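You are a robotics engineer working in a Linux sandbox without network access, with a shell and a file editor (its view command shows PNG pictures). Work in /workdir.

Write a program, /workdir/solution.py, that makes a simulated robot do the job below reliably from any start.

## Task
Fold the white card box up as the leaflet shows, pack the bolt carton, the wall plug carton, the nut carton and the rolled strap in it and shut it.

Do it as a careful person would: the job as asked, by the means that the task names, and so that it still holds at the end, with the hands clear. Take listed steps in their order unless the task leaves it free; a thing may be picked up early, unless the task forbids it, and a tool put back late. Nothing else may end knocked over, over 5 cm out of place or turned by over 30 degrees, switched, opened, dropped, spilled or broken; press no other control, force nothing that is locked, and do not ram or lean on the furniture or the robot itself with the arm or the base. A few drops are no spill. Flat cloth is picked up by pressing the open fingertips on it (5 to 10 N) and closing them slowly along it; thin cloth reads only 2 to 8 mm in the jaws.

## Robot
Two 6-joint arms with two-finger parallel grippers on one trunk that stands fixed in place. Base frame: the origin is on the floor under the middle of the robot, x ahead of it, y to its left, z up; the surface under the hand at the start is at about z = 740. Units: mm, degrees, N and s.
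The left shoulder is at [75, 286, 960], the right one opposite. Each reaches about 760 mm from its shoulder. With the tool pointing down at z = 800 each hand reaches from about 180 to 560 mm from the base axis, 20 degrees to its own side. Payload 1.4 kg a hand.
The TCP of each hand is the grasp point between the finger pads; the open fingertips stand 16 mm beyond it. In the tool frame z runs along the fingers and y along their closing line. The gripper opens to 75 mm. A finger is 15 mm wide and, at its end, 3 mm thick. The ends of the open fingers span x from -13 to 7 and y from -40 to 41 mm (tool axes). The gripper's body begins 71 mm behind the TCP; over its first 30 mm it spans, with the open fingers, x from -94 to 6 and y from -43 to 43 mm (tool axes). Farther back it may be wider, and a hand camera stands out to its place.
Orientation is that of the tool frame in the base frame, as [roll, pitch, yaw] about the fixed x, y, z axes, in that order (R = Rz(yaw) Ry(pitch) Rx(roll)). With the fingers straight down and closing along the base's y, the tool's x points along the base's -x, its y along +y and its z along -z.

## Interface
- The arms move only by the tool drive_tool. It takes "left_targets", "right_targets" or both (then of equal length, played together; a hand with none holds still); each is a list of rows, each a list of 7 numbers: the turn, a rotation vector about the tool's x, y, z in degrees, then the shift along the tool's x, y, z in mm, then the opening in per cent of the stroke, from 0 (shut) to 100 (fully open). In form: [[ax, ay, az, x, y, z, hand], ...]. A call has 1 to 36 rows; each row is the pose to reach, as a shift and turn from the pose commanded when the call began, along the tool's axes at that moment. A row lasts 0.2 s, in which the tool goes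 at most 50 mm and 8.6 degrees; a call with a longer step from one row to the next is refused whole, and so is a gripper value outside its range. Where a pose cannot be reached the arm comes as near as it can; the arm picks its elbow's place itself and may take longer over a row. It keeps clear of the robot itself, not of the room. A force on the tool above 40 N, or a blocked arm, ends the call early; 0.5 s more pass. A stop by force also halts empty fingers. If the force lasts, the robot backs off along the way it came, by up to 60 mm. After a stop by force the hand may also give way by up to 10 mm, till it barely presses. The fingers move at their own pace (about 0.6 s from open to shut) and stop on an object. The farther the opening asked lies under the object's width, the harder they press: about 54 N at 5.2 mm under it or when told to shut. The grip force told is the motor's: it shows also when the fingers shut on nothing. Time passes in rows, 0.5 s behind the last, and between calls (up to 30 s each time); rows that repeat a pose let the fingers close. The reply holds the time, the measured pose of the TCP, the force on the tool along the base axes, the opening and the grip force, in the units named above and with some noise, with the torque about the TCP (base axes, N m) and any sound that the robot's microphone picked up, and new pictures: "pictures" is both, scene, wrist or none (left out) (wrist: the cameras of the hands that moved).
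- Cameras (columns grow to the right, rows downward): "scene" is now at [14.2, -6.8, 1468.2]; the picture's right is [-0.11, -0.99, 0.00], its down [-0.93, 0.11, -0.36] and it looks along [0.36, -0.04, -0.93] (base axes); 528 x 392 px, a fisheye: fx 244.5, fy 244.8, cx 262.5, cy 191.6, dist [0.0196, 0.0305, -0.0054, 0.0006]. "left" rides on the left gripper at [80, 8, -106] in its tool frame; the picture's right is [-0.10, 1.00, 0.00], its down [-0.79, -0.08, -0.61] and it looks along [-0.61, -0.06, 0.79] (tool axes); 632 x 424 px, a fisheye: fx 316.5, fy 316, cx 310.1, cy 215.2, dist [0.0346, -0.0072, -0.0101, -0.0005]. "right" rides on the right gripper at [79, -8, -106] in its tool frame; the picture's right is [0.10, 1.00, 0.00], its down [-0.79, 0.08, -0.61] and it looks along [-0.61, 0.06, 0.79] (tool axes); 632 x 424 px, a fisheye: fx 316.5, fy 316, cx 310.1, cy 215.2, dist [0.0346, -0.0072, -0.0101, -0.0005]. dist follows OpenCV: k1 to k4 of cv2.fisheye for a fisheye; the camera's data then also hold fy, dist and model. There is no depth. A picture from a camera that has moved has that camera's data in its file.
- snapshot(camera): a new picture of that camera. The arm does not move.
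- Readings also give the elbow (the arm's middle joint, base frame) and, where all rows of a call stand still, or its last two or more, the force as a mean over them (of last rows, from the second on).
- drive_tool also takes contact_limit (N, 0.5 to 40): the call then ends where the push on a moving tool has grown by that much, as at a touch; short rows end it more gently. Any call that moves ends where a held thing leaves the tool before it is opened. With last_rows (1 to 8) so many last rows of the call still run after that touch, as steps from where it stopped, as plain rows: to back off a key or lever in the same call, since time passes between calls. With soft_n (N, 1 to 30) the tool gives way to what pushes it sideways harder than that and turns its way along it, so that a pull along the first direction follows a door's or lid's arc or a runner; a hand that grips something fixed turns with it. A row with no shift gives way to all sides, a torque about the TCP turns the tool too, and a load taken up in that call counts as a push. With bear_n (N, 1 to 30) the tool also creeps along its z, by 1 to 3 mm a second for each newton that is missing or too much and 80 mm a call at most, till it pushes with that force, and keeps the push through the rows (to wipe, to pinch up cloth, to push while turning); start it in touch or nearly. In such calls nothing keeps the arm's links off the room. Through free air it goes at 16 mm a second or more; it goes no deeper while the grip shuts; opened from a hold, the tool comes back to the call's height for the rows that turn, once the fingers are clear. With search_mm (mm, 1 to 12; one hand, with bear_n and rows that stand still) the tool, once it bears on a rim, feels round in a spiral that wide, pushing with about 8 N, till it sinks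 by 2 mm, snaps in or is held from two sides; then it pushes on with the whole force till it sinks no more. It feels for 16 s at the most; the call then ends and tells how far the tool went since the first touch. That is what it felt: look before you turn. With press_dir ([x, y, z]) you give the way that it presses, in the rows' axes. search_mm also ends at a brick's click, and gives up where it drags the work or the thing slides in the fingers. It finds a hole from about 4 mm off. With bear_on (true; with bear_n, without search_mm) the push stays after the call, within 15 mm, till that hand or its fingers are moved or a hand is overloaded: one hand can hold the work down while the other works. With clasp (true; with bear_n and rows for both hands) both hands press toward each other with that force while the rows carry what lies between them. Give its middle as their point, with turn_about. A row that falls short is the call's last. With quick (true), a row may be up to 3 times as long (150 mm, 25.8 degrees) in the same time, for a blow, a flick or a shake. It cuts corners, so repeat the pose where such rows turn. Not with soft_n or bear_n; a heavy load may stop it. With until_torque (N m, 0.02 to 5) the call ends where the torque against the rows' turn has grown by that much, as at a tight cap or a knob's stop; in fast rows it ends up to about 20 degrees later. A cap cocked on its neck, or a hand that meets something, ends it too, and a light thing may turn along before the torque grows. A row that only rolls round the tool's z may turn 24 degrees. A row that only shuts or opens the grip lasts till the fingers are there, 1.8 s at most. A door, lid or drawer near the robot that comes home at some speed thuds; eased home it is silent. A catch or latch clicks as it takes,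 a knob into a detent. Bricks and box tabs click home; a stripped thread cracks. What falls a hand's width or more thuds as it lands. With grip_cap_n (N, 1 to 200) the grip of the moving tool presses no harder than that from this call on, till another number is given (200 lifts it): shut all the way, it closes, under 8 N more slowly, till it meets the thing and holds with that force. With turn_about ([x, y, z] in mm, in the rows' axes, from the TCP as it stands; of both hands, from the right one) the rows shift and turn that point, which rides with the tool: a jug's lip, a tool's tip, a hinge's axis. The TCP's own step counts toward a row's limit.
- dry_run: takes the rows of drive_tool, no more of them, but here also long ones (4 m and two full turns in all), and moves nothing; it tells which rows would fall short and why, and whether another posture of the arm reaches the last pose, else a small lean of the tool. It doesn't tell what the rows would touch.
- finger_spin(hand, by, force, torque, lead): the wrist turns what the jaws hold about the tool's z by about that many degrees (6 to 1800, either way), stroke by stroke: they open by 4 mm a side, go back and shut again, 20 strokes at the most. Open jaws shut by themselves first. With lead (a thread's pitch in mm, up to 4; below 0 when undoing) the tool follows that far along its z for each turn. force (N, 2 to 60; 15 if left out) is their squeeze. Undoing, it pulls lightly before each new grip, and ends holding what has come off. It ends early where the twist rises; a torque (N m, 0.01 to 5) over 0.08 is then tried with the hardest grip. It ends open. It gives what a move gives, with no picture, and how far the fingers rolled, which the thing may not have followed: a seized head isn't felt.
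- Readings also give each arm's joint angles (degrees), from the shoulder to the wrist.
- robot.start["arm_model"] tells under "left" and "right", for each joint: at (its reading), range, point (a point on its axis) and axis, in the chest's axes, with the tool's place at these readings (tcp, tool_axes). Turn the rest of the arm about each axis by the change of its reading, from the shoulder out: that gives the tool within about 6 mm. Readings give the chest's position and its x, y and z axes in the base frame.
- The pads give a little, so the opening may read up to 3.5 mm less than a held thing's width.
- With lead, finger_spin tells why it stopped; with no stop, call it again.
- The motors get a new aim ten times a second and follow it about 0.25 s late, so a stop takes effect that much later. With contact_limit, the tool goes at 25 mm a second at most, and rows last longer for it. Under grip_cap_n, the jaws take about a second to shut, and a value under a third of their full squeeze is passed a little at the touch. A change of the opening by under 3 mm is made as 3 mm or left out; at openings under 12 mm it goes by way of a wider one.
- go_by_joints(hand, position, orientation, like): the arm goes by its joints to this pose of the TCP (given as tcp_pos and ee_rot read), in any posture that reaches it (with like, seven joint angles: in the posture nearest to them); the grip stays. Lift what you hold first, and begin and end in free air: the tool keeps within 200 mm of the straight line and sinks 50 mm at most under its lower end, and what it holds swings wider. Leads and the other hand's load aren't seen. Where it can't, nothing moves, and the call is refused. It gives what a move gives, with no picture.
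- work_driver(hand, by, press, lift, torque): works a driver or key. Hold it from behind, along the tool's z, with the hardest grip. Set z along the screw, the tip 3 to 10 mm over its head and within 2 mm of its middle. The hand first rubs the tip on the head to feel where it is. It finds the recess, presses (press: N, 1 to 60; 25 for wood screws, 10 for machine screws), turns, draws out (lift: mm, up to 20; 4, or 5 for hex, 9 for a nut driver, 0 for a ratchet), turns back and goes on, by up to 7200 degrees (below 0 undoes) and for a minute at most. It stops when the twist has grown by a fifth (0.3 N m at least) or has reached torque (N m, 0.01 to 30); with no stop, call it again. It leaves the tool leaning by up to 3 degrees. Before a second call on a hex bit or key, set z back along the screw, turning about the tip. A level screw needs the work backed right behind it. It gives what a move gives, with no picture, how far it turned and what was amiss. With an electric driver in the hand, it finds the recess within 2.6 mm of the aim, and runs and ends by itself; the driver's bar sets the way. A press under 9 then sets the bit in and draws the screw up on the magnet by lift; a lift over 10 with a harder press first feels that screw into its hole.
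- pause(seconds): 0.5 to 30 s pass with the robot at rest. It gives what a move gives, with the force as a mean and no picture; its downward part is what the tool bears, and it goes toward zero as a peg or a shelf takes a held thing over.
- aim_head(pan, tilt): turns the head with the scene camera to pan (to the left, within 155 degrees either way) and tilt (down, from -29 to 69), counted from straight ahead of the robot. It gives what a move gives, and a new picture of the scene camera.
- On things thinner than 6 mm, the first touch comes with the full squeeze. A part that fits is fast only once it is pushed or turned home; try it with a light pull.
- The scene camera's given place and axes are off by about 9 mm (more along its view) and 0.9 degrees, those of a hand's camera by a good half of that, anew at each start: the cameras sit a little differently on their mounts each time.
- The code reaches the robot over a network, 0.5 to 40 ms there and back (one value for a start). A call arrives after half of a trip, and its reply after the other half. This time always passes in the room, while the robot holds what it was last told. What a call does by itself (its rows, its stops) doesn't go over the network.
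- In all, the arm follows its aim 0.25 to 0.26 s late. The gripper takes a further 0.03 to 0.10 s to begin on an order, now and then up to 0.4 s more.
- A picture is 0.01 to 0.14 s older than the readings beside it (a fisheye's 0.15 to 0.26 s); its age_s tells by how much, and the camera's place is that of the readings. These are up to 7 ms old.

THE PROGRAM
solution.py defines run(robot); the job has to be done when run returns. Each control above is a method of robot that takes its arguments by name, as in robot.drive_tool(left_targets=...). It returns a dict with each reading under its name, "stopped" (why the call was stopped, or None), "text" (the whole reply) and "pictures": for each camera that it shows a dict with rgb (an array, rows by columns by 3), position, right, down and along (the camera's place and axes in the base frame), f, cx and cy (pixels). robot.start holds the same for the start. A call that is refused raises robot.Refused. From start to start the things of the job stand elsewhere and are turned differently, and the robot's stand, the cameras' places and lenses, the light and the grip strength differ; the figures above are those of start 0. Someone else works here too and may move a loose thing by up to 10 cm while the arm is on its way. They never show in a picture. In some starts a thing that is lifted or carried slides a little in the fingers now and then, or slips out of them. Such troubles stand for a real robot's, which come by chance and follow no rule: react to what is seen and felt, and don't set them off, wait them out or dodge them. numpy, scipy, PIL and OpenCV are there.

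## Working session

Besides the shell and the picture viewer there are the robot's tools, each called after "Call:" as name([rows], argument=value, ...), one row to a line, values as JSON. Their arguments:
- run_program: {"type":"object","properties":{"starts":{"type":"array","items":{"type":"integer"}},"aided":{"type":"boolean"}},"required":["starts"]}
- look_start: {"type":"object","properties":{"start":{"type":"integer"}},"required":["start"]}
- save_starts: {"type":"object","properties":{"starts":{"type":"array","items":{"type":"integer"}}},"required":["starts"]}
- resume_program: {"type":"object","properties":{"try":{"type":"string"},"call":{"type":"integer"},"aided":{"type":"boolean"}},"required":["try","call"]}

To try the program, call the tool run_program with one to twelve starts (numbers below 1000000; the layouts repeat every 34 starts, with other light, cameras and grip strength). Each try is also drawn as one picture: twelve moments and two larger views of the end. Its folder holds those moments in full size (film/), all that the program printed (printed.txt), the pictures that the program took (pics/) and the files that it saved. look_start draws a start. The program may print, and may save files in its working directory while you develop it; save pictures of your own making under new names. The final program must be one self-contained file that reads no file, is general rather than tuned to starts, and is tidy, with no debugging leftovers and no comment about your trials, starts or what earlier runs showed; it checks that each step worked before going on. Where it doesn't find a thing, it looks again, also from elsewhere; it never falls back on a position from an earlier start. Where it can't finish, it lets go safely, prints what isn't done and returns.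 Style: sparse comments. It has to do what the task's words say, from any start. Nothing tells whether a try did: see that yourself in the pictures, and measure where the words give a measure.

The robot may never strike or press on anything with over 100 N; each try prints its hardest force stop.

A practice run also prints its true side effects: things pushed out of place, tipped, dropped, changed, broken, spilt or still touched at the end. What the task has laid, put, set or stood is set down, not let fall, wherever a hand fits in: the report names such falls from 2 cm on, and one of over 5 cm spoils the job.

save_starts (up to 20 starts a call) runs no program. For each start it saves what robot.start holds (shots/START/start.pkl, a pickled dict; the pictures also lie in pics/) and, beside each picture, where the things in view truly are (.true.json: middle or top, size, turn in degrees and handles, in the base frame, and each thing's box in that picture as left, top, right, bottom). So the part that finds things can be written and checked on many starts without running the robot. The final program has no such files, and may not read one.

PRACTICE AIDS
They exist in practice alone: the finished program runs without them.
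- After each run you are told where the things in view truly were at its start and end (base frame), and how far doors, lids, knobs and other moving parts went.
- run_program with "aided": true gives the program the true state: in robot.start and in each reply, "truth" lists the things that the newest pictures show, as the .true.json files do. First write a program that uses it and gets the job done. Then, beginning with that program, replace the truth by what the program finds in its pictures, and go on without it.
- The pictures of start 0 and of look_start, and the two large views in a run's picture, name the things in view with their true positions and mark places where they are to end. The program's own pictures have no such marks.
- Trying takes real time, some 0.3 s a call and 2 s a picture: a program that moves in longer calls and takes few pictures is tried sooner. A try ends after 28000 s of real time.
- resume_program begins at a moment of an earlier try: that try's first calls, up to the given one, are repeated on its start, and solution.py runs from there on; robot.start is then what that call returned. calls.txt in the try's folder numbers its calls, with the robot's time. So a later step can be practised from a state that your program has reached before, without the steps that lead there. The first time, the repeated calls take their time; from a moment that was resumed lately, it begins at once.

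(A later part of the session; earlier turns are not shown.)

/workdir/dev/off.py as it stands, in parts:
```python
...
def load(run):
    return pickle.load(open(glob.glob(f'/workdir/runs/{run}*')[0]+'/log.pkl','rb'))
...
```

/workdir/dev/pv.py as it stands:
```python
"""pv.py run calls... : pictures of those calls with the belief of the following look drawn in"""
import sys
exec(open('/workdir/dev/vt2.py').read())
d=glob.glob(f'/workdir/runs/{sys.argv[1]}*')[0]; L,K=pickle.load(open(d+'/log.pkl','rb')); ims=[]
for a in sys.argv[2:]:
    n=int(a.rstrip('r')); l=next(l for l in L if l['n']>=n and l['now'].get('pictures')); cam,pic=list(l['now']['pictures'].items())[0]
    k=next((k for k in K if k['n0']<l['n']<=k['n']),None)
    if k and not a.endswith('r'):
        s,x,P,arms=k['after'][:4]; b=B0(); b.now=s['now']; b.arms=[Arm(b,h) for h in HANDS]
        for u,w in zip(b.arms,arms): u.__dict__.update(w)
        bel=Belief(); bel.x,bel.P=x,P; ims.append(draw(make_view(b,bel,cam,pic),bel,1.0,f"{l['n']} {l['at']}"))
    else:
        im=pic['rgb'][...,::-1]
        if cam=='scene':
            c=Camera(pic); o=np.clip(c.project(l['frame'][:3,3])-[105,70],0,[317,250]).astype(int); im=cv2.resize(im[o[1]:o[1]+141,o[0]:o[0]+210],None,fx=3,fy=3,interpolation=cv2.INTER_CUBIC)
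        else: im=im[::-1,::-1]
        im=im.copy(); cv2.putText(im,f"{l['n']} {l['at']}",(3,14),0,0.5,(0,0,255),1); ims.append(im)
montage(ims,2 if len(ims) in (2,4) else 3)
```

```bash
cd /workdir && cut -c1-190 runs/057_start0/notes.txt; python3 dev/lg.py 057 169 174 r wall,top,inner; python3 dev/lg.py 057 178 192 l wall,top,inner; python3 dev/pv.py 057 183 190
```

```text
[142] == fold_front clock 301.2
[145] approach<hold<pin_floor l q 51 0.80 [388 247  -1   0] err [-4.9  0.6  0.1 -0. ] ns=80(80) nfe=88(88) nbe=90(89) fs=81(81) ffe=88(88) fbe=88(88)
[148] approach<catch<lift_front r q 34 0.63 [388 247  -1   0] err [-4.6  1.   0.4 -0. ]
[152] started<fold_front r q 43 0.68 [389 248   0   0] err [-3.8  1.5  0.5 -0. ] wall=3(0) top=-4(0)
[154] approach<catch<lift_front r q 33 0.63 [389 248   0   0] err [-4.   1.8  0.6 -0. ] top=-6(0)*
[158] started<fold_front r q 43 0.67 [389 249   0   0] err [-3.5  2.6  0.7 -0. ] wall=19(17) top=-3(1)
[169] started<fold_front r q 30 0.63 [389 249   0   0] err [-3.   3.2  0.1 -0. ] wall=8(8) top=51(51)
[171] approach<hold<pin_floor l q 54 0.78 [388 247   0   0] err [-3.7  1.2 -0.2 -0. ]
[185] rolled<fold_front r q 33 0.51 [387 248  -1   0] err [-2.9  5.3  0.3 -0. ] wall=87(90) top=71(70) inner=106(108) ns=88(88) fs=87(88)
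[189] approach<press_tabs<fold_front l q 34 0.71 [387 247  -1   0] err [-3.2  4.2  0.4 -0. ] top=74(70)
[195] locked<fold_front l q 36 0.77 [386 249  -1   0] err [-4.   5.8  0.5 -0. ] top=80(70)* inner=99(107)*
[197] approach<press_tabs<fold_front l q 31 0.68 [387 247  -1   0] err [-3.4  3.6  0.3 -0. ] top=76(70)* inner=102(107)
[203] locked<fold_front l q 37 0.79 [386 248   0   0] err [-5.   5.3  0.7 -0. ] top=80(70)* inner=99(107)*
[205] approach<press_tabs<fold_front l q 33 0.70 [387 247   0   0] err [-4.2  4.2  0.5 -0. ] top=77(70)* inner=101(107)
[211] locked<fold_front l q 36 0.76 [386 249   0   0] err [-5.4  5.8  0.8 -0. ] top=80(70)* inner=98(106)*
[211] FAILED Failed('the tabs have not clicked home') 
169 snaps view<started<fold_front right inner=1 wall=8 top=51
170 drive travel<approach<hold r: at[-19 -210 35] err[-2 -1 -1] F[-0 1 -1] gap 0.0
171 snaps view<approach<hold left inner=1 top=51 wall=8
172 drive hold<pin_floor<roll r: at[-16 -208 36] err[-2 -1 -1] F[-0 -0 -2] gap 0.0
173 drive travel<roll_front<roll r: at[-14 -167 13] err[1 1 0] F[0 -1 1] gap 0.0
174 drive roll_front<roll<fold_front r: at[-15 -142 2] err[-0 -1 2] F[-2 -1 1] gap 0.0
178 drive roll_front<roll<fold_front l: at[-22 22 2] err[-7 -0 -1] F[3 3 26] gap 0.0
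179 drive roll_front<roll<fold_front l: at[-22 19 3] err[-7 -2 -0] F[2 1 25] gap 0.0
180 drive roll_front<roll<fold_front l: at[-22 19 3] err[-7 -2 -0] F[2 2 25] gap 0.0
181 drive grip<roll_front<roll l: at[-22 19 3] err[-7 -2 -0] F[1 2 25] gap 0.0
182 drive grip<roll_front<roll l: at[-22 19 3] err[-7 -2 -0] F[2 2 25] gap 0.0
183 drive roll_front<roll<fold_front l: at[-22 19 3] err[-7 -2 -0] F[1 3 25] gap 0.0
184 drive travel<rolled<fold_front l: at[-22 19 3] err[-7 -2 -0] F[2 2 25] gap 0.0
185 snaps view<rolled<fold_front right inner=108 wall=90 top=70
186 drive travel<park<fold_front l: at[-22 18 3] err[-7 -2 -0] F[1 2 24] gap 0.0
187 drive lift<fold_front l: at[-12 20 23] err[3 -1 -0] F[0 -1 -1] gap 0.0
188 drive travel<approach<press_tabs l: at[1 -74 83] err[1 -1 3] F[1 -0 0] gap 75.0
189 snaps view<approach<press_tabs left top=70 inner=108 wall=90
190 drive press_tabs<fold_front l: at[-4 -70 57] err[-4 3 -0] F[-3 1 8] gap 74.8
191 drive press_tabs<fold_front l: at[-4 -69 56] err[-4 4 -1] F[-2 -1 17] gap 74.8
192 drive press_tabs<fold_front l: at[-4 -68 57] err[-4 4 -0] F[-3 -2 25] gap 74.6
```

View /workdir/pics/m.png

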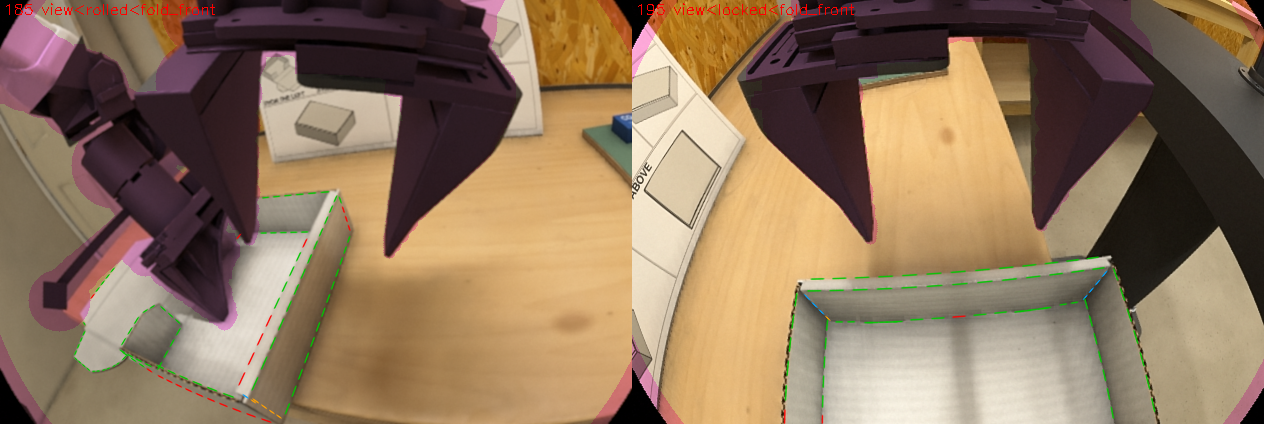

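```bash
cd /workdir && python3 dev/lg.py 057 175 183 r wall,top,inner; python3 dev/lg.py 057 193 203 l wall,top,inner; grep -n -A14 "def .*press\|def .*click\|def .*ridge" dev/lib[345].py dev/exp*.py | grep -v "^--" | tail -50 | cut -c1-220
```

```text
175 drive roll_front<roll<fold_front r: at[-11 -62 31] err[1 3 10] F[-1 -0 5] gap 33.6
176 drive roll_front<roll<fold_front r: at[-10 -66 23] err[1 -1 2] F[-2 -1 6] gap 23.0
177 drive roll_front<roll<fold_front r: at[-10 -70 24] err[1 3 0] F[-3 -4 -1] gap 15.2
178 drive roll_front<roll<fold_front r: at[-11 -68 26] err[1 4 -1] F[1 3 -4] gap 14.4
179 drive roll_front<roll<fold_front r: at[-14 -73 26] err[-2 0 -3] F[-0 -1 -11] gap 8.8
180 drive roll_front<roll<fold_front r: at[-13 -75 24] err[-1 -2 -0] F[-3 2 10] gap 8.8
181 drive grip<roll_front<roll r: at[-13 -74 25] err[-2 -1 1] F[0 -1 1] gap 12.8
182 drive grip<roll_front<roll r: at[-13 -74 25] err[-2 -1 1] F[-1 0 -0] gap 29.8
183 drive roll_front<roll<fold_front r: at[-32 -71 83] err[-0 2 2] F[1 5 -0] gap 29.8
193 drive press_tabs<fold_front l: at[-6 -67 55] err[-6 5 -2] F[-3 -1 29] gap 74.6
194 drive lift<press_tabs<fold_front l: at[0 -74 108] err[0 -1 1] F[0 -0 -1] gap 75.0
195 snaps view<locked<fold_front left top=70 inner=107 wall=90
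196 drive travel<approach<press_tabs l: at[-1 -72 79] err[-1 2 -1] F[1 1 1] gap 75.0
197 snaps view<approach<press_tabs left top=70 inner=107 wall=90
198 drive press_tabs<fold_front l: at[-5 -70 57] err[-5 3 -0] F[-2 0 8] gap 74.8
199 drive press_tabs<fold_front l: at[-4 -69 57] err[-4 4 0] F[-4 -0 15] gap 74.6
200 drive press_tabs<fold_front l: at[-4 -68 57] err[-4 4 0] F[-4 -1 23] gap 74.6
201 drive press_tabs<fold_front l: at[-7 -66 54] err[-7 6 -3] F[-2 -1 29] gap 74.6
202 drive lift<press_tabs<fold_front l: at[-0 -73 109] err[-0 -0 2] F[1 -0 -1] gap 75.0
203 snaps view<locked<fold_front left top=70 inner=107 wall=90
```

```bash
cd /workdir && grep -l "click" runs/0[345]*/log.pkl runs/0[345]*/printed.txt 2>/dev/null | tr '\n' ' '; ls -t dev/*.py | tr '\n' ' '; grep -n "57\b\|ridge" dev/lib*.py dev/exp*.py | cut -c1-230 | tail -20; python3 - <<'E'
import pickle,glob,numpy as np
np.set_printoptions(suppress=True,precision=0,linewidth=200)
for f in sorted(glob.glob('/workdir/runs/0[345]*/log.pkl')):
    L=pickle.load(open(f,'rb'))
    if isinstance(L,tuple): continue
    for k,l in enumerate(L):
        if 'click' in str(l['now'].get('heard')):
            print(f)
            for m in L[max(0,k-8):k+6]:
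                r=m['now']
                if 'left_tcp_pos' in r and not r['pictures']: print('  ',m['n'],*[x for h in ('left','right') for x in (np.array(r[h+'_tcp_pos']),np.array(r[h+'_wrist_force']),r[h+'_opening'])],r.get('heard'))
                else: print('  ',m['n'],[(t['name'][15:],t.get('now') or (t['centre'],t['yaw'])) for t in r.get('truth',[]) if t['name'][15:] in ('','front wall','wall top','inner wall')])
E
```

```text
runs/035_start0/log.pkl runs/045_start0/log.pkl runs/046_start0/log.pkl runs/047_start0/log.pkl runs/048_start0/log.pkl runs/049_start0/log.pkl runs/050_start0/log.pkl runs/051_start0/log.pkl runs/052_start0/log.pkl runs/053_start0/log.pkl runs/054_start0/log.pkl runs/056_start0/log.pkl runs/057_start0/log.pkl runs/045_start0/printed.txt runs/057_start0/printed.txt dev/fake.py dev/sub.py dev/vt2.py dev/hooks.py dev/off.py dev/pv.py dev/lg.py dev/t_find.py dev/t_v3.py dev/t_tip.py dev/m_starts.py dev/exp23.py dev/arm.py dev/devbot.py dev/lib5.py dev/lib4.py dev/t_sh.py dev/exp22.py dev/t_pk.py dev/exp21.py dev/t_w4.py dev/t_w5.py dev/t_w7.py dev/t_w6.py dev/t_w3.py dev/lib2.py dev/model.py dev/t_w.py dev/t_w2.py dev/exp20.py dev/lib3.py dev/exp19.py dev/exp18.py dev/base.py dev/exp16.py dev/exp17.py dev/exp15.py dev/t_r1.py dev/exp14.py dev/exp13.py dev/t_p2.py dev/exp12.py dev/t_h1.py dev/hsearch.py dev/exp11.py dev/t_cal3.py dev/t_cal2.py dev/t_cal.py dev/exp10.py dev/t_fr2.py dev/exp9.py dev/t_v2.py dev/t_v1.py dev/vt.py dev/sight.py dev/exp8.py dev/lib1.py dev/exp7.py dev/t_p1.py dev/plan.py dev/t_grip.py dev/t_k.py dev/t_arm.py dev/exp6.py dev/exp5.py dev/exp4.py dev/show.py dev/exp3.py dev/t_lay.py dev/exp2.py dev/devlib.py dev/t_reach.py dev/t_fr.py dev/t_kin.py dev/t_fit0.py dev/t_rect.py dev/exp1.py dev/exp0.py dev/lib3.py:16:    ts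 = np.arange(14, 57, 6.)
dev/exp12.py:10:    hold(b, Rt, [-5, -57], aim(54, 77, 170)); b.look('held', ('left',)); b.mark('held')
dev/exp20.py:8:        L.move([b.at([0, -73, 57], R)] * 2, force=-UP * f, step=8, still=3); b.say(L); b.look('', ('left',)); print([b.ang[k] for k in ('wall', 'top', 'inner')])
/workdir/runs/045_start0/log.pkl
   166 [383. 276. 754.] [ 0.  3. 25.] 0.0 [ 354. -153.  887.] [-3. -1. -1.] 29.8 None
   167 [393. 275. 780.] [-0. -0. -1.] 0.0 [ 349. -153.  888.] [-1.  0. -0.] 29.8 None
   168 [398. 167. 834.] [ 1. -0. -2.] 74.8 [ 349. -153.  888.] [-1. -0. -1.] 29.8 None
   169 [('', ([398.0, 246.0, 741.0], -1.0)), ('', ([624.0, -226.0, 763.0], -79.0)), ('', ([476.0, -225.0, 763.0], -79.0)), ('', ([431.0, -311.0, 763.0], -79.0)), ('wall top', 75.7), ('inner wall', 103.3), ('front wall', 89.6), ('', ([522.0, -247.0, 746.0], -79.0))]
   170 [394. 170. 812.] [-2. -0.  5.] 74.8 [ 349. -153.  888.] [-0.  1. -1.] 29.8 click, click
   171 [('', ([398.0, 246.0, 741.0], -1.0)), ('', ([624.0, -226.0, 763.0], -79.0)), ('', ([476.0, -225.0, 763.0], -79.0)), ('', ([431.0, -311.0, 763.0], -79.0)), ('wall top', 80.4), ('inner wall', 98.7), ('front wall', 89.6), ('', ([522.0, -247.0, 746.0], -79.0))]
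   172 [394. 171. 811.] [-4. -1. 12.] 74.8 [ 350. -153.  888.] [-1. -1.  1.] 29.8 click, click
   173 [('', ([398.0, 246.0, 741.0], -1.0)), ('', ([624.0, -226.0, 763.0], -79.0)), ('', ([476.0, -225.0, 763.0], -79.0)), ('', ([431.0, -311.0, 763.0], -79.0)), ('wall top', 80.5), ('inner wall', 98.7), ('front wall', 89.8), ('', ([522.0, -247.0, 746.0], -79.0))]
   174 [393. 172. 809.] [-3. -2. 19.] 74.6 [ 350. -153.  888.] [-1. -1.  0.] 29.8 click, click
   175 [('', ([398.0, 246.0, 741.0], -1.0)), ('', ([624.0, -226.0, 763.0], -79.0)), ('', ([476.0, -225.0, 763.0], -79.0)), ('', ([431.0, -311.0, 763.0], -79.0)), ('wall top', 85.5), ('inner wall', 93.7), ('front wall', 90.5), ('', ([522.0, -247.0, 746.0], -79.0))]
/workdir/runs/045_start0/log.pkl
   166 [383. 276. 754.] [ 0.  3. 25.] 0.0 [ 354. -153.  887.] [-3. -1. -1.] 29.8 None
   167 [393. 275. 780.] [-0. -0. -1.] 0.0 [ 349. -153.  888.] [-1.  0. -0.] 29.8 None
   168 [398. 167. 834.] [ 1. -0. -2.] 74.8 [ 349. -153.  888.] [-1. -0. -1.] 29.8 None
   169 [('', ([398.0, 246.0, 741.0], -1.0)), ('', ([624.0, -226.0, 763.0], -79.0)), ('', ([476.0, -225.0, 763.0], -79.0)), ('', ([431.0, -311.0, 763.0], -79.0)), ('wall top', 75.7), ('inner wall', 103.3), ('front wall', 89.6), ('', ([522.0, -247.0, 746.0], -79.0))]
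   170 [394. 170. 812.] [-2. -0.  5.] 74.8 [ 349. -153.  888.] [-0.  1. -1.] 29.8 click, click
   171 [('', ([398.0, 246.0, 741.0], -1.0)), ('', ([624.0, -226.0, 763.0], -79.0)), ('', ([476.0, -225.0, 763.0], -79.0)), ('', ([431.0, -311.0, 763.0], -79.0)), ('wall top', 80.4), ('inner wall', 98.7), ('front wall', 89.6), ('', ([522.0, -247.0, 746.0], -79.0))]
   172 [394. 171. 811.] [-4. -1. 12.] 74.8 [ 350. -153.  888.] [-1. -1.  1.] 29.8 click, click
   173 [('', ([398.0, 246.0, 741.0], -1.0)), ('', ([624.0, -226.0, 763.0], -79.0)), ('', ([476.0, -225.0, 763.0], -79.0)), ('', ([431.0, -311.0, 763.0], -79.0)), ('wall top', 80.5), ('inner wall', 98.7), ('front wall', 89.8), ('', ([522.0, -247.0, 746.0], -79.0))]
   174 [393. 172. 809.] [-3. -2. 19.] 74.6 [ 350. -153.  888.] [-1. -1.  0.] 29.8 click, click
   175 [('', ([398.0, 246.0, 741.0], -1.0)), ('', ([624.0, -226.0, 763.0], -79.0)), ('', ([476.0, -225.0, 763.0], -79.0)), ('', ([431.0, -311.0, 763.0], -79.0)), ('wall top', 85.5), ('inner wall', 93.7), ('front wall', 90.5), ('', ([522.0, -247.0, 746.0], -79.0))]
   176 [392. 172. 806.] [-4. -2. 26.] 74.4 [ 350. -153.  888.] [-2. -0. -0.] 29.8 click, click
/workdir/runs/045_start0/log.pkl
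   166 [383. 276. 754.] [ 0.  3. 25.] 0.0 [ 354. -153.  887.] [-3. -1. -1.] 29.8 None
   167 [393. 275. 780.] [-0. -0. -1.] 0.0 [ 349. -153.  888.] [-1.  0. -0.] 29.8 None
   168 [398. 167. 834.] [ 1. -0. -2.] 74.8 [ 349. -153.  888.] [-1. -0. -1.] 29.8 None
   169 [('', ([398.0, 246.0, 741.0], -1.0)), ('', ([624.0, -226.0, 763.0], -79.0)), ('', ([476.0, -225.0, 763.0], -79.0)), ('', ([431.0, -311.0, 763.0], -79.0)), ('wall top', 75.7), ('inner wall', 103.3), ('front wall', 89.6), ('', ([522.0, -247.0, 746.0], -79.0))]
   170 [394. 170. 812.] [-2. -0.  5.] 74.8 [ 349. -153.  888.] [-0.  1. -1.] 29.8 click, click
   171 [('', ([398.0, 246.0, 741.0], -1.0)), ('', ([624.0, -226.0, 763.0], -79.0)), ('', ([476.0, -225.0, 763.0], -79.0)), ('', ([431.0, -311.0, 763.0], -79.0)), ('wall top', 80.4), ('inner wall', 98.7), ('front wall', 89.6), ('', ([522.0, -247.0, 746.0], -79.0))]
   172 [394. 171. 811.] [-4. -1. 12.] 74.8 [ 350. -153.  888.] [-1. -1.  1.] 29.8 click, click
   173 [('', ([398.0, 246.0, 741.0], -1.0)), ('', ([624.0, -226.0, 763.0], -79.0)), ('', ([476.0, -225.0, 763.0], -79.0)), ('', ([431.0, -311.0, 763.0], -79.0)), ('wall top', 80.5), ('inner wall', 98.7), ('front wall', 89.8), ('', ([522.0, -247.0, 746.0], -79.0))]
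   174 [393. 172. 809.] [-3. -2. 19.] 74.6 [ 350. -153.  888.] [-1. -1.  0.] 29.8 click, click
   175 [('', ([398.0, 246.0, 741.0], -1.0)), ('', ([624.0, -226.0, 763.0], -79.0)), ('', ([476.0, -225.0, 763.0], -79.0)), ('', ([431.0, -311.0, 763.0], -79.0)), ('wall top', 85.5), ('inner wall', 93.7), ('front wall', 90.5), ('', ([522.0, -247.0, 746.0], -79.0))]
   176 [392. 172. 806.] [-4. -2. 26.] 74.4 [ 350. -153.  888.] [-2. -0. -0.] 29.8 click, click
   177 [('', ([398.0, 246.0, 741.0], -1.0)), ('', ([624.0, -226.0, 763.0], -79.0)), ('', ([476.0, -225.0, 763.0], -79.0)), ('', ([431.0, -311.0, 763.0], -79.0)), ('wall top', 89.1), ('inner wall', 90.1), ('front wall', 90.5), ('', ([522.0, -247.0, 746.0], -79.0))]
/workdir/runs/045_start0/log.pkl
   166 [383. 276. 754.] [ 0.  3. 25.] 0.0 [ 354. -153.  887.] [-3. -1. -1.] 29.8 None
   167 [393. 275. 780.] [-0. -0. -1.] 0.0 [ 349. -153.  888.] [-1.  0. -0.] 29.8 None
   168 [398. 167. 834.] [ 1. -0. -2.] 74.8 [ 349. -153.  888.] [-1. -0. -1.] 29.8 None
   169 [('', ([398.0, 246.0, 741.0], -1.0)), ('', ([624.0, -226.0, 763.0], -79.0)), ('', ([476.0, -225.0, 763.0], -79.0)), ('', ([431.0, -311.0, 763.0], -79.0)), ('wall top', 75.7), ('inner wall', 103.3), ('front wall', 89.6), ('', ([522.0, -247.0, 746.0], -79.0))]
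   170 [394. 170. 812.] [-2. -0.  5.] 74.8 [ 349. -153.  888.] [-0.  1. -1.] 29.8 click, click
   171 [('', ([398.0, 246.0, 741.0], -1.0)), ('', ([624.0, -226.0, 763.0], -79.0)), ('', ([476.0, -225.0, 763.0], -79.0)), ('', ([431.0, -311.0, 763.0], -79.0)), ('wall top', 80.4), ('inner wall', 98.7), ('front wall', 89.6), ('', ([522.0, -247.0, 746.0], -79.0))]
   172 [394. 171. 811.] [-4. -1. 12.] 74.8 [ 350. -153.  888.] [-1. -1.  1.] 29.8 click, click
   173 [('', ([398.0, 246.0, 741.0], -1.0)), ('', ([624.0, -226.0, 763.0], -79.0)), ('', ([476.0, -225.0, 763.0], -79.0)), ('', ([431.0, -311.0, 763.0], -79.0)), ('wall top', 80.5), ('inner wall', 98.7), ('front wall', 89.8), ('', ([522.0, -247.0, 746.0], -79.0))]
   174 [393. 172. 809.] [-3. -2. 19.] 74.6 [ 350. -153.  888.] [-1. -1.  0.] 29.8 click, click
   175 [('', ([398.0, 246.0, 741.0], -1.0)), ('', ([624.0, -226.0, 763.0], -79.0)), ('', ([476.0, -225.0, 763.0], -79.0)), ('', ([431.0, -311.0, 763.0], -79.0)), ('wall top', 85.5), ('inner wall', 93.7), ('front wall', 90.5), ('', ([522.0, -247.0, 746.0], -79.0))]
   176 [392. 172. 806.] [-4. -2. 26.] 74.4 [ 350. -153.  888.] [-2. -0. -0.] 29.8 click, click
   177 [('', ([398.0, 246.0, 741.0], -1.0)), ('', ([624.0, -226.0, 763.0], -79.0)), ('', ([476.0, -225.0, 763.0], -79.0)), ('', ([431.0, -311.0, 763.0], -79.0)), ('wall top', 89.1), ('inner wall', 90.1), ('front wall', 90.5), ('', ([522.0, -247.0, 746.0], -79.0))]
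   178 [403. 168. 837.] [ 1. -1. -1.] 74.8 [ 350. -153.  888.] [-0.  1.  0.] 29.8 click, click
/workdir/runs/045_start0/log.pkl
   166 [383. 276. 754.] [ 0.  3. 25.] 0.0 [ 354. -153.  887.] [-3. -1. -1.] 29.8 None
   167 [393. 275. 780.] [-0. -0. -1.] 0.0 [ 349. -153.  888.] [-1.  0. -0.] 29.8 None
   168 [398. 167. 834.] [ 1. -0. -2.] 74.8 [ 349. -153.  888.] [-1. -0. -1.] 29.8 None
   169 [('', ([398.0, 246.0, 741.0], -1.0)), ('', ([624.0, -226.0, 763.0], -79.0)), ('', ([476.0, -225.0, 763.0], -79.0)), ('', ([431.0, -311.0, 763.0], -79.0)), ('wall top', 75.7), ('inner wall', 103.3), ('front wall', 89.6), ('', ([522.0, -247.0, 746.0], -79.0))]
   170 [394. 170. 812.] [-2. -0.  5.] 74.8 [ 349. -153.  888.] [-0.  1. -1.] 29.8 click, click
   171 [('', ([398.0, 246.0, 741.0], -1.0)), ('', ([624.0, -226.0, 763.0], -79.0)), ('', ([476.0, -225.0, 763.0], -79.0)), ('', ([431.0, -311.0, 763.0], -79.0)), ('wall top', 80.4), ('inner wall', 98.7), ('front wall', 89.6), ('', ([522.0, -247.0, 746.0], -79.0))]
   172 [394. 171. 811.] [-4. -1. 12.] 74.8 [ 350. -153.  888.] [-1. -1.  1.] 29.8 click, click
   173 [('', ([398.0, 246.0, 741.0], -1.0)), ('', ([624.0, -226.0, 763.0], -79.0)), ('', ([476.0, -225.0, 763.0], -79.0)), ('', ([431.0, -311.0, 763.0], -79.0)), ('wall top', 80.5), ('inner wall', 98.7), ('front wall', 89.8), ('', ([522.0, -247.0, 746.0], -79.0))]
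   174 [393. 172. 809.] [-3. -2. 19.] 74.6 [ 350. -153.  888.] [-1. -1.  0.] 29.8 click, click
   175 [('', ([398.0, 246.0, 741.0], -1.0)), ('', ([624.0, -226.0, 763.0], -79.0)), ('', ([476.0, -225.0, 763.0], -79.0)), ('', ([431.0, -311.0, 763.0], -79.0)), ('wall top', 85.5), ('inner wall', 93.7), ('front wall', 90.5), ('', ([522.0, -247.0, 746.0], -79.0))]
   176 [392. 172. 806.] [-4. -2. 26.] 74.4 [ 350. -153.  888.] [-2. -0. -0.] 29.8 click, click
   177 [('', ([398.0, 246.0, 741.0], -1.0)), ('', ([624.0, -226.0, 763.0], -79.0)), ('', ([476.0, -225.0, 763.0], -79.0)), ('', ([431.0, -311.0, 763.0], -79.0)), ('wall top', 89.1), ('inner wall', 90.1), ('front wall', 90.5), ('', ([522.0, -247.0, 746.0], -79.0))]
   178 [403. 168. 837.] [ 1. -1. -1.] 74.8 [ 350. -153.  888.] [-0.  1.  0.] 29.8 click, click
   179 [401. 170. 837.] [ 1. -1. -1.] 74.8 [ 350. -153.  888.] [-1.  0. -0.] 29.8 click, click
/workdir/runs/045_start0/log.pkl
   167 [393. 275. 780.] [-0. -0. -1.] 0.0 [ 349. -153.  888.] [-1.  0. -0.] 29.8 None
   168 [398. 167. 834.] [ 1. -0. -2.] 74.8 [ 349. -153.  888.] [-1. -0. -1.] 29.8 None
   169 [('', ([398.0, 246.0, 741.0], -1.0)), ('', ([624.0, -226.0, 763.0], -79.0)), ('', ([476.0, -225.0, 763.0], -79.0)), ('', ([431.0, -311.0, 763.0], -79.0)), ('wall top', 75.7), ('inner wall', 103.3), ('front wall', 89.6), ('', ([522.0, -247.0, 746.0], -79.0))]
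   170 [394. 170. 812.] [-2. -0.  5.] 74.8 [ 349. -153.  888.] [-0.  1. -1.] 29.8 click, click
   171 [('', ([398.0, 246.0, 741.0], -1.0)), ('', ([624.0, -226.0, 763.0], -79.0)), ('', ([476.0, -225.0, 763.0], -79.0)), ('', ([431.0, -311.0, 763.0], -79.0)), ('wall top', 80.4), ('inner wall', 98.7), ('front wall', 89.6), ('', ([522.0, -247.0, 746.0], -79.0))]
   172 [394. 171. 811.] [-4. -1. 12.] 74.8 [ 350. -153.  888.] [-1. -1.  1.] 29.8 click, click
   173 [('', ([398.0, 246.0, 741.0], -1.0)), ('', ([624.0, -226.0, 763.0], -79.0)), ('', ([476.0, -225.0, 763.0], -79.0)), ('', ([431.0, -311.0, 763.0], -79.0)), ('wall top', 80.5), ('inner wall', 98.7), ('front wall', 89.8), ('', ([522.0, -247.0, 746.0], -79.0))]
   174 [393. 172. 809.] [-3. -2. 19.] 74.6 [ 350. -153.  888.] [-1. -1.  0.] 29.8 click, click
   175 [('', ([398.0, 246.0, 741.0], -1.0)), ('', ([624.0, -226.0, 763.0], -79.0)), ('', ([476.0, -225.0, 763.0], -79.0)), ('', ([431.0, -311.0, 763.0], -79.0)), ('wall top', 85.5), ('inner wall', 93.7), ('front wall', 90.5), ('', ([522.0, -247.0, 746.0], -79.0))]
   176 [392. 172. 806.] [-4. -2. 26.] 74.4 [ 350. -153.  888.] [-2. -0. -0.] 29.8 click, click
   177 [('', ([398.0, 246.0, 741.0], -1.0)), ('', ([624.0, -226.0, 763.0], -79.0)), ('', ([476.0, -225.0, 763.0], -79.0)), ('', ([431.0, -311.0, 763.0], -79.0)), ('wall top', 89.1), ('inner wall', 90.1), ('front wall', 90.5), ('', ([522.0, -247.0, 746.0], -79.0))]
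   178 [403. 168. 837.] [ 1. -1. -1.] 74.8 [ 350. -153.  888.] [-0.  1.  0.] 29.8 click, click
   179 [401. 170. 837.] [ 1. -1. -1.] 74.8 [ 350. -153.  888.] [-1.  0. -0.] 29.8 click, click
   180 [('', ([399.0, 247.0, 741.0], -1.0)), ('', ([624.0, -226.0, 763.0], -79.0)), ('', ([476.0, -225.0, 763.0], -79.0)), ('', ([431.0, -311.0, 763.0], -79.0)), ('wall top', 89.1), ('inner wall', 90.2), ('front wall', 89.5), ('', ([522.0, -247.0, 746.0], -79.0))]
/workdir/runs/045_start0/log.pkl
   168 [398. 167. 834.] [ 1. -0. -2.] 74.8 [ 349. -153.  888.] [-1. -0. -1.] 29.8 None
   169 [('', ([398.0, 246.0, 741.0], -1.0)), ('', ([624.0, -226.0, 763.0], -79.0)), ('', ([476.0, -225.0, 763.0], -79.0)), ('', ([431.0, -311.0, 763.0], -79.0)), ('wall top', 75.7), ('inner wall', 103.3), ('front wall', 89.6), ('', ([522.0, -247.0, 746.0], -79.0))]
   170 [394. 170. 812.] [-2. -0.  5.] 74.8 [ 349. -153.  888.] [-0.  1. -1.] 29.8 click, click
   171 [('', ([398.0, 246.0, 741.0], -1.0)), ('', ([624.0, -226.0, 763.0], -79.0)), ('', ([476.0, -225.0, 763.0], -79.0)), ('', ([431.0, -311.0, 763.0], -79.0)), ('wall top', 80.4), ('inner wall', 98.7), ('front wall', 89.6), ('', ([522.0, -247.0, 746.0], -79.0))]
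   172 [394. 171. 811.] [-4. -1. 12.] 74.8 [ 350. -153.  888.] [-1. -1.  1.] 29.8 click, click
   173 [('', ([398.0, 246.0, 741.0], -1.0)), ('', ([624.0, -226.0, 763.0], -79.0)), ('', ([476.0, -225.0, 763.0], -79.0)), ('', ([431.0, -311.0, 763.0], -79.0)), ('wall top', 80.5), ('inner wall', 98.7), ('front wall', 89.8), ('', ([522.0, -247.0, 746.0], -79.0))]
   174 [393. 172. 809.] [-3. -2. 19.] 74.6 [ 350. -153.  888.] [-1. -1.  0.] 29.8 click, click
   175 [('', ([398.0, 246.0, 741.0], -1.0)), ('', ([624.0, -226.0, 763.0], -79.0)), ('', ([476.0, -225.0, 763.0], -79.0)), ('', ([431.0, -311.0, 763.0], -79.0)), ('wall top', 85.5), ('inner wall', 93.7), ('front wall', 90.5), ('', ([522.0, -247.0, 746.0], -79.0))]
< truncated lines 93-3887 >
...539. 920.] [-0. -0.  1.] 36.0 [332. 101. 766.] [-1. -0.  6.] 38.8 click, click
/workdir/runs/051_start0/log.pkl
   274 [265. 539. 920.] [-0. -0. -1.] 36.0 [389. 148. 826.] [-2. -4. -0.] 39.6 click, click
   275 [('', ([397.0, 111.0, 741.0], 37.0)), ('', ([625.0, -226.0, 763.0], -79.0)), ('', ([394.0, 151.0, 814.0], 37.0)), ('', ([457.0, 132.0, 754.0], 5.0)), ('wall top', 86.7), ('inner wall', 92.5), ('front wall', 89.5)]
   276 [265. 539. 920.] [ 0. -1. -0.] 36.0 [385. 141. 765.] [-2. -4.  7.] 39.6 click, click
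   277 [265. 539. 920.] [-0. -1.  0.] 36.0 [385. 142. 767.] [ 0. -0. -0.] 47.6 click, click
   278 [265. 539. 920.] [ 0.  0. -0.] 36.0 [391. 149. 840.] [-1. -0. -1.] 47.6 click, click
   279 [('', ([397.0, 111.0, 741.0], 37.0)), ('', ([625.0, -226.0, 763.0], -79.0)), ('', ([390.0, 144.0, 754.0], 37.0)), ('', ([457.0, 132.0, 754.0], 5.0)), ('wall top', 86.7), ('inner wall', 92.5), ('front wall', 89.5)]
   280 [265. 539. 920.] [ 1. -0. -0.] 36.0 [ 553. -262.  810.] [-2. -0. -0.] 64.0 click, click
   281 [265. 539. 920.] [-0.  0. -0.] 36.0 [ 552. -262.  775.] [-2. -0.  0.] 64.0 click, click
   282 [265. 539. 920.] [ 0. -1.  0.] 36.0 [ 554. -261.  774.] [-5. -0.  1.] 38.8 click, click
   283 [265. 539. 920.] [0. 0. 0.] 36.0 [ 555. -261.  825.] [-0.  0. -2.] 38.8 click, click
   284 [265. 539. 920.] [-0.  0.  0.] 36.0 [334. 105. 828.] [-3. -4. -0.] 38.8 click, click
   285 [('', ([397.0, 111.0, 741.0], 37.0)), ('', ([624.0, -226.0, 763.0], -79.0)), ('', ([457.0, 132.0, 754.0], 5.0)), ('wall top', 86.7), ('inner wall', 92.5), ('front wall', 89.5)]
   286 [265. 539. 920.] [-0. -0.  1.] 36.0 [332. 101. 766.] [-1. -0.  6.] 38.8 click, click
   287 [265. 539. 920.] [-1. -1.  0.] 36.0 [331. 101. 767.] [-0. -0.  1.] 48.8 click, click
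/workdir/runs/051_start0/log.pkl
   275 [('', ([397.0, 111.0, 741.0], 37.0)), ('', ([625.0, -226.0, 763.0], -79.0)), ('', ([394.0, 151.0, 814.0], 37.0)), ('', ([457.0, 132.0, 754.0], 5.0)), ('wall top', 86.7), ('inner wall', 92.5), ('front wall', 89.5)]
   276 [265. 539. 920.] [ 0. -1. -0.] 36.0 [385. 141. 765.] [-2. -4.  7.] 39.6 click, click
   277 [265. 539. 920.] [-0. -1.  0.] 36.0 [385. 142. 767.] [ 0. -0. -0.] 47.6 click, click
   278 [265. 539. 920.] [ 0.  0. -0.] 36.0 [391. 149. 840.] [-1. -0. -1.] 47.6 click, click
   279 [('', ([397.0, 111.0, 741.0], 37.0)), ('', ([625.0, -226.0, 763.0], -79.0)), ('', ([390.0, 144.0, 754.0], 37.0)), ('', ([457.0, 132.0, 754.0], 5.0)), ('wall top', 86.7), ('inner wall', 92.5), ('front wall', 89.5)]
   280 [265. 539. 920.] [ 1. -0. -0.] 36.0 [ 553. -262.  810.] [-2. -0. -0.] 64.0 click, click
   281 [265. 539. 920.] [-0.  0. -0.] 36.0 [ 552. -262.  775.] [-2. -0.  0.] 64.0 click, click
   282 [265. 539. 920.] [ 0. -1.  0.] 36.0 [ 554. -261.  774.] [-5. -0.  1.] 38.8 click, click
   283 [265. 539. 920.] [0. 0. 0.] 36.0 [ 555. -261.  825.] [-0.  0. -2.] 38.8 click, click
   284 [265. 539. 920.] [-0.  0.  0.] 36.0 [334. 105. 828.] [-3. -4. -0.] 38.8 click, click
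   285 [('', ([397.0, 111.0, 741.0], 37.0)), ('', ([624.0, -226.0, 763.0], -79.0)), ('', ([457.0, 132.0, 754.0], 5.0)), ('wall top', 86.7), ('inner wall', 92.5), ('front wall', 89.5)]
   286 [265. 539. 920.] [-0. -0.  1.] 36.0 [332. 101. 766.] [-1. -0.  6.] 38.8 click, click
   287 [265. 539. 920.] [-1. -1.  0.] 36.0 [331. 101. 767.] [-0. -0.  1.] 48.8 click, click
   288 [265. 539. 920.] [ 1. -0.  0.] 36.0 [336. 105. 841.] [-0.  1. -1.] 48.8 click, click
/workdir/runs/051_start0/log.pkl
   276 [265. 539. 920.] [ 0. -1. -0.] 36.0 [385. 141. 765.] [-2. -4.  7.] 39.6 click, click
   277 [265. 539. 920.] [-0. -1.  0.] 36.0 [385. 142. 767.] [ 0. -0. -0.] 47.6 click, click
   278 [265. 539. 920.] [ 0.  0. -0.] 36.0 [391. 149. 840.] [-1. -0. -1.] 47.6 click, click
   279 [('', ([397.0, 111.0, 741.0], 37.0)), ('', ([625.0, -226.0, 763.0], -79.0)), ('', ([390.0, 144.0, 754.0], 37.0)), ('', ([457.0, 132.0, 754.0], 5.0)), ('wall top', 86.7), ('inner wall', 92.5), ('front wall', 89.5)]
   280 [265. 539. 920.] [ 1. -0. -0.] 36.0 [ 553. -262.  810.] [-2. -0. -0.] 64.0 click, click
   281 [265. 539. 920.] [-0.  0. -0.] 36.0 [ 552. -262.  775.] [-2. -0.  0.] 64.0 click, click
   282 [265. 539. 920.] [ 0. -1.  0.] 36.0 [ 554. -261.  774.] [-5. -0.  1.] 38.8 click, click
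   283 [265. 539. 920.] [0. 0. 0.] 36.0 [ 555. -261.  825.] [-0.  0. -2.] 38.8 click, click
   284 [265. 539. 920.] [-0.  0.  0.] 36.0 [334. 105. 828.] [-3. -4. -0.] 38.8 click, click
   285 [('', ([397.0, 111.0, 741.0], 37.0)), ('', ([624.0, -226.0, 763.0], -79.0)), ('', ([457.0, 132.0, 754.0], 5.0)), ('wall top', 86.7), ('inner wall', 92.5), ('front wall', 89.5)]
   286 [265. 539. 920.] [-0. -0.  1.] 36.0 [332. 101. 766.] [-1. -0.  6.] 38.8 click, click
   287 [265. 539. 920.] [-1. -1.  0.] 36.0 [331. 101. 767.] [-0. -0.  1.] 48.8 click, click
   288 [265. 539. 920.] [ 1. -0.  0.] 36.0 [336. 105. 841.] [-0.  1. -1.] 48.8 click, click
   289 [('', ([397.0, 111.0, 741.0], 37.0)), ('', ([624.0, -226.0, 763.0], -79.0)), ('', ([390.0, 144.0, 754.0], 37.0)), ('', ([457.0, 132.0, 754.0], 5.0)), ('wall top', 86.7), ('inner wall', 92.5), ('front wall', 89.5)]
/workdir/runs/051_start0/log.pkl
   277 [265. 539. 920.] [-0. -1.  0.] 36.0 [385. 142. 767.] [ 0. -0. -0.] 47.6 click, click
   278 [265. 539. 920.] [ 0.  0. -0.] 36.0 [391. 149. 840.] [-1. -0. -1.] 47.6 click, click
   279 [('', ([397.0, 111.0, 741.0], 37.0)), ('', ([625.0, -226.0, 763.0], -79.0)), ('', ([390.0, 144.0, 754.0], 37.0)), ('', ([457.0, 132.0, 754.0], 5.0)), ('wall top', 86.7), ('inner wall', 92.5), ('front wall', 89.5)]
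   280 [265. 539. 920.] [ 1. -0. -0.] 36.0 [ 553. -262.  810.] [-2. -0. -0.] 64.0 click, click
   281 [265. 539. 920.] [-0.  0. -0.] 36.0 [ 552. -262.  775.] [-2. -0.  0.] 64.0 click, click
   282 [265. 539. 920.] [ 0. -1.  0.] 36.0 [ 554. -261.  774.] [-5. -0.  1.] 38.8 click, click
   283 [265. 539. 920.] [0. 0. 0.] 36.0 [ 555. -261.  825.] [-0.  0. -2.] 38.8 click, click
   284 [265. 539. 920.] [-0.  0.  0.] 36.0 [334. 105. 828.] [-3. -4. -0.] 38.8 click, click
   285 [('', ([397.0, 111.0, 741.0], 37.0)), ('', ([624.0, -226.0, 763.0], -79.0)), ('', ([457.0, 132.0, 754.0], 5.0)), ('wall top', 86.7), ('inner wall', 92.5), ('front wall', 89.5)]
   286 [265. 539. 920.] [-0. -0.  1.] 36.0 [332. 101. 766.] [-1. -0.  6.] 38.8 click, click
   287 [265. 539. 920.] [-1. -1.  0.] 36.0 [331. 101. 767.] [-0. -0.  1.] 48.8 click, click
   288 [265. 539. 920.] [ 1. -0.  0.] 36.0 [336. 105. 841.] [-0.  1. -1.] 48.8 click, click
   289 [('', ([397.0, 111.0, 741.0], 37.0)), ('', ([624.0, -226.0, 763.0], -79.0)), ('', ([390.0, 144.0, 754.0], 37.0)), ('', ([457.0, 132.0, 754.0], 5.0)), ('wall top', 86.7), ('inner wall', 92.5), ('front wall', 89.5)]
   290 [265. 539. 920.] [-0.  0.  0.] 36.0 [ 620. -228.  812.] [-4. -1.  0.] 25.6 click, click
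/workdir/runs/051_start0/log.pkl
   278 [265. 539. 920.] [ 0.  0. -0.] 36.0 [391. 149. 840.] [-1. -0. -1.] 47.6 click, click
   279 [('', ([397.0, 111.0, 741.0], 37.0)), ('', ([625.0, -226.0, 763.0], -79.0)), ('', ([390.0, 144.0, 754.0], 37.0)), ('', ([457.0, 132.0, 754.0], 5.0)), ('wall top', 86.7), ('inner wall', 92.5), ('front wall', 89.5)]
   280 [265. 539. 920.] [ 1. -0. -0.] 36.0 [ 553. -262.  810.] [-2. -0. -0.] 64.0 click, click
   281 [265. 539. 920.] [-0.  0. -0.] 36.0 [ 552. -262.  775.] [-2. -0.  0.] 64.0 click, click
   282 [265. 539. 920.] [ 0. -1.  0.] 36.0 [ 554. -261.  774.] [-5. -0.  1.] 38.8 click, click
   283 [265. 539. 920.] [0. 0. 0.] 36.0 [ 555. -261.  825.] [-0.  0. -2.] 38.8 click, click
   284 [265. 539. 920.] [-0.  0.  0.] 36.0 [334. 105. 828.] [-3. -4. -0.] 38.8 click, click
   285 [('', ([397.0, 111.0, 741.0], 37.0)), ('', ([624.0, -226.0, 763.0], -79.0)), ('', ([457.0, 132.0, 754.0], 5.0)), ('wall top', 86.7), ('inner wall', 92.5), ('front wall', 89.5)]
   286 [265. 539. 920.] [-0. -0.  1.] 36.0 [332. 101. 766.] [-1. -0.  6.] 38.8 click, click
   287 [265. 539. 920.] [-1. -1.  0.] 36.0 [331. 101. 767.] [-0. -0.  1.] 48.8 click, click
   288 [265. 539. 920.] [ 1. -0.  0.] 36.0 [336. 105. 841.] [-0.  1. -1.] 48.8 click, click
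   289 [('', ([397.0, 111.0, 741.0], 37.0)), ('', ([624.0, -226.0, 763.0], -79.0)), ('', ([390.0, 144.0, 754.0], 37.0)), ('', ([457.0, 132.0, 754.0], 5.0)), ('wall top', 86.7), ('inner wall', 92.5), ('front wall', 89.5)]
   290 [265. 539. 920.] [-0.  0.  0.] 36.0 [ 620. -228.  812.] [-4. -1.  0.] 25.6 click, click
   291 [265. 539. 920.] [ 1. -1.  0.] 36.0 [ 616. -228.  787.] [-5. -1. 16.] 25.6 click, click
/workdir/runs/051_start0/log.pkl
   279 [('', ([397.0, 111.0, 741.0], 37.0)), ('', ([625.0, -226.0, 763.0], -79.0)), ('', ([390.0, 144.0, 754.0], 37.0)), ('', ([457.0, 132.0, 754.0], 5.0)), ('wall top', 86.7), ('inner wall', 92.5), ('front wall', 89.5)]
   280 [265. 539. 920.] [ 1. -0. -0.] 36.0 [ 553. -262.  810.] [-2. -0. -0.] 64.0 click, click
   281 [265. 539. 920.] [-0.  0. -0.] 36.0 [ 552. -262.  775.] [-2. -0.  0.] 64.0 click, click
   282 [265. 539. 920.] [ 0. -1.  0.] 36.0 [ 554. -261.  774.] [-5. -0.  1.] 38.8 click, click
   283 [265. 539. 920.] [0. 0. 0.] 36.0 [ 555. -261.  825.] [-0.  0. -2.] 38.8 click, click
   284 [265. 539. 920.] [-0.  0.  0.] 36.0 [334. 105. 828.] [-3. -4. -0.] 38.8 click, click
   285 [('', ([397.0, 111.0, 741.0], 37.0)), ('', ([624.0, -226.0, 763.0], -79.0)), ('', ([457.0, 132.0, 754.0], 5.0)), ('wall top', 86.7), ('inner wall', 92.5), ('front wall', 89.5)]
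   286 [265. 539. 920.] [-0. -0.  1.] 36.0 [332. 101. 766.] [-1. -0.  6.] 38.8 click, click
   287 [265. 539. 920.] [-1. -1.  0.] 36.0 [331. 101. 767.] [-0. -0.  1.] 48.8 click, click
   288 [265. 539. 920.] [ 1. -0.  0.] 36.0 [336. 105. 841.] [-0.  1. -1.] 48.8 click, click
   289 [('', ([397.0, 111.0, 741.0], 37.0)), ('', ([624.0, -226.0, 763.0], -79.0)), ('', ([390.0, 144.0, 754.0], 37.0)), ('', ([457.0, 132.0, 754.0], 5.0)), ('wall top', 86.7), ('inner wall', 92.5), ('front wall', 89.5)]
   290 [265. 539. 920.] [-0.  0.  0.] 36.0 [ 620. -228.  812.] [-4. -1.  0.] 25.6 click, click
   291 [265. 539. 920.] [ 1. -1.  0.] 36.0 [ 616. -228.  787.] [-5. -1. 16.] 25.6 click, click
   292 [265. 539. 920.] [-0. -0.  0.] 36.0 [ 522. -238.  788.] [4. 1. 8.] 25.6 click, click
/workdir/runs/051_start0/log.pkl
   280 [265. 539. 920.] [ 1. -0. -0.] 36.0 [ 553. -262.  810.] [-2. -0. -0.] 64.0 click, click
   281 [265. 539. 920.] [-0.  0. -0.] 36.0 [ 552. -262.  775.] [-2. -0.  0.] 64.0 click, click
   282 [265. 539. 920.] [ 0. -1.  0.] 36.0 [ 554. -261.  774.] [-5. -0.  1.] 38.8 click, click
   283 [265. 539. 920.] [0. 0. 0.] 36.0 [ 555. -261.  825.] [-0.  0. -2.] 38.8 click, click
   284 [265. 539. 920.] [-0.  0.  0.] 36.0 [334. 105. 828.] [-3. -4. -0.] 38.8 click, click
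   285 [('', ([397.0, 111.0, 741.0], 37.0)), ('', ([624.0, -226.0, 763.0], -79.0)), ('', ([457.0, 132.0, 754.0], 5.0)), ('wall top', 86.7), ('inner wall', 92.5), ('front wall', 89.5)]
   286 [265. 539. 920.] [-0. -0.  1.] 36.0 [332. 101. 766.] [-1. -0.  6.] 38.8 click, click
   287 [265. 539. 920.] [-1. -1.  0.] 36.0 [331. 101. 767.] [-0. -0.  1.] 48.8 click, click
   288 [265. 539. 920.] [ 1. -0.  0.] 36.0 [336. 105. 841.] [-0.  1. -1.] 48.8 click, click
   289 [('', ([397.0, 111.0, 741.0], 37.0)), ('', ([624.0, -226.0, 763.0], -79.0)), ('', ([390.0, 144.0, 754.0], 37.0)), ('', ([457.0, 132.0, 754.0], 5.0)), ('wall top', 86.7), ('inner wall', 92.5), ('front wall', 89.5)]
   290 [265. 539. 920.] [-0.  0.  0.] 36.0 [ 620. -228.  812.] [-4. -1.  0.] 25.6 click, click
   291 [265. 539. 920.] [ 1. -1.  0.] 36.0 [ 616. -228.  787.] [-5. -1. 16.] 25.6 click, click
   292 [265. 539. 920.] [-0. -0.  0.] 36.0 [ 522. -238.  788.] [4. 1. 8.] 25.6 click, click
   293 [265. 539. 920.] [ 0. -0.  1.] 36.0 [ 522. -239.  790.] [-1.  0.  1.] 25.6 click, click
/workdir/runs/051_start0/log.pkl
   281 [265. 539. 920.] [-0.  0. -0.] 36.0 [ 552. -262.  775.] [-2. -0.  0.] 64.0 click, click
   282 [265. 539. 920.] [ 0. -1.  0.] 36.0 [ 554. -261.  774.] [-5. -0.  1.] 38.8 click, click
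   283 [265. 539. 920.] [0. 0. 0.] 36.0 [ 555. -261.  825.] [-0.  0. -2.] 38.8 click, click
   284 [265. 539. 920.] [-0.  0.  0.] 36.0 [334. 105. 828.] [-3. -4. -0.] 38.8 click, click
   285 [('', ([397.0, 111.0, 741.0], 37.0)), ('', ([624.0, -226.0, 763.0], -79.0)), ('', ([457.0, 132.0, 754.0], 5.0)), ('wall top', 86.7), ('inner wall', 92.5), ('front wall', 89.5)]
   286 [265. 539. 920.] [-0. -0.  1.] 36.0 [332. 101. 766.] [-1. -0.  6.] 38.8 click, click
   287 [265. 539. 920.] [-1. -1.  0.] 36.0 [331. 101. 767.] [-0. -0.  1.] 48.8 click, click
   288 [265. 539. 920.] [ 1. -0.  0.] 36.0 [336. 105. 841.] [-0.  1. -1.] 48.8 click, click
   289 [('', ([397.0, 111.0, 741.0], 37.0)), ('', ([624.0, -226.0, 763.0], -79.0)), ('', ([390.0, 144.0, 754.0], 37.0)), ('', ([457.0, 132.0, 754.0], 5.0)), ('wall top', 86.7), ('inner wall', 92.5), ('front wall', 89.5)]
   290 [265. 539. 920.] [-0.  0.  0.] 36.0 [ 620. -228.  812.] [-4. -1.  0.] 25.6 click, click
   291 [265. 539. 920.] [ 1. -1.  0.] 36.0 [ 616. -228.  787.] [-5. -1. 16.] 25.6 click, click
   292 [265. 539. 920.] [-0. -0.  0.] 36.0 [ 522. -238.  788.] [4. 1. 8.] 25.6 click, click
   293 [265. 539. 920.] [ 0. -0.  1.] 36.0 [ 522. -239.  790.] [-1.  0.  1.] 25.6 click, click
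   294 [265. 539. 920.] [-0. -0.  0.] 36.0 [ 529. -238.  840.] [ 1.  1. -1.] 25.6 click, click
/workdir/runs/051_start0/log.pkl
   282 [265. 539. 920.] [ 0. -1.  0.] 36.0 [ 554. -261.  774.] [-5. -0.  1.] 38.8 click, click
   283 [265. 539. 920.] [0. 0. 0.] 36.0 [ 555. -261.  825.] [-0.  0. -2.] 38.8 click, click
   284 [265. 539. 920.] [-0.  0.  0.] 36.0 [334. 105. 828.] [-3. -4. -0.] 38.8 click, click
   285 [('', ([397.0, 111.0, 741.0], 37.0)), ('', ([624.0, -226.0, 763.0], -79.0)), ('', ([457.0, 132.0, 754.0], 5.0)), ('wall top', 86.7), ('inner wall', 92.5), ('front wall', 89.5)]
   286 [265. 539. 920.] [-0. -0.  1.] 36.0 [332. 101. 766.] [-1. -0.  6.] 38.8 click, click
   287 [265. 539. 920.] [-1. -1.  0.] 36.0 [331. 101. 767.] [-0. -0.  1.] 48.8 click, click
   288 [265. 539. 920.] [ 1. -0.  0.] 36.0 [336. 105. 841.] [-0.  1. -1.] 48.8 click, click
   289 [('', ([397.0, 111.0, 741.0], 37.0)), ('', ([624.0, -226.0, 763.0], -79.0)), ('', ([390.0, 144.0, 754.0], 37.0)), ('', ([457.0, 132.0, 754.0], 5.0)), ('wall top', 86.7), ('inner wall', 92.5), ('front wall', 89.5)]
   290 [265. 539. 920.] [-0.  0.  0.] 36.0 [ 620. -228.  812.] [-4. -1.  0.] 25.6 click, click
   291 [265. 539. 920.] [ 1. -1.  0.] 36.0 [ 616. -228.  787.] [-5. -1. 16.] 25.6 click, click
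   292 [265. 539. 920.] [-0. -0.  0.] 36.0 [ 522. -238.  788.] [4. 1. 8.] 25.6 click, click
   293 [265. 539. 920.] [ 0. -0.  1.] 36.0 [ 522. -239.  790.] [-1.  0.  1.] 25.6 click, click
   294 [265. 539. 920.] [-0. -0.  0.] 36.0 [ 529. -238.  840.] [ 1.  1. -1.] 25.6 click, clickTraceback (most recent call last):
  File "<stdin>", line 12, in <module>
KeyError: 'yaw'
```

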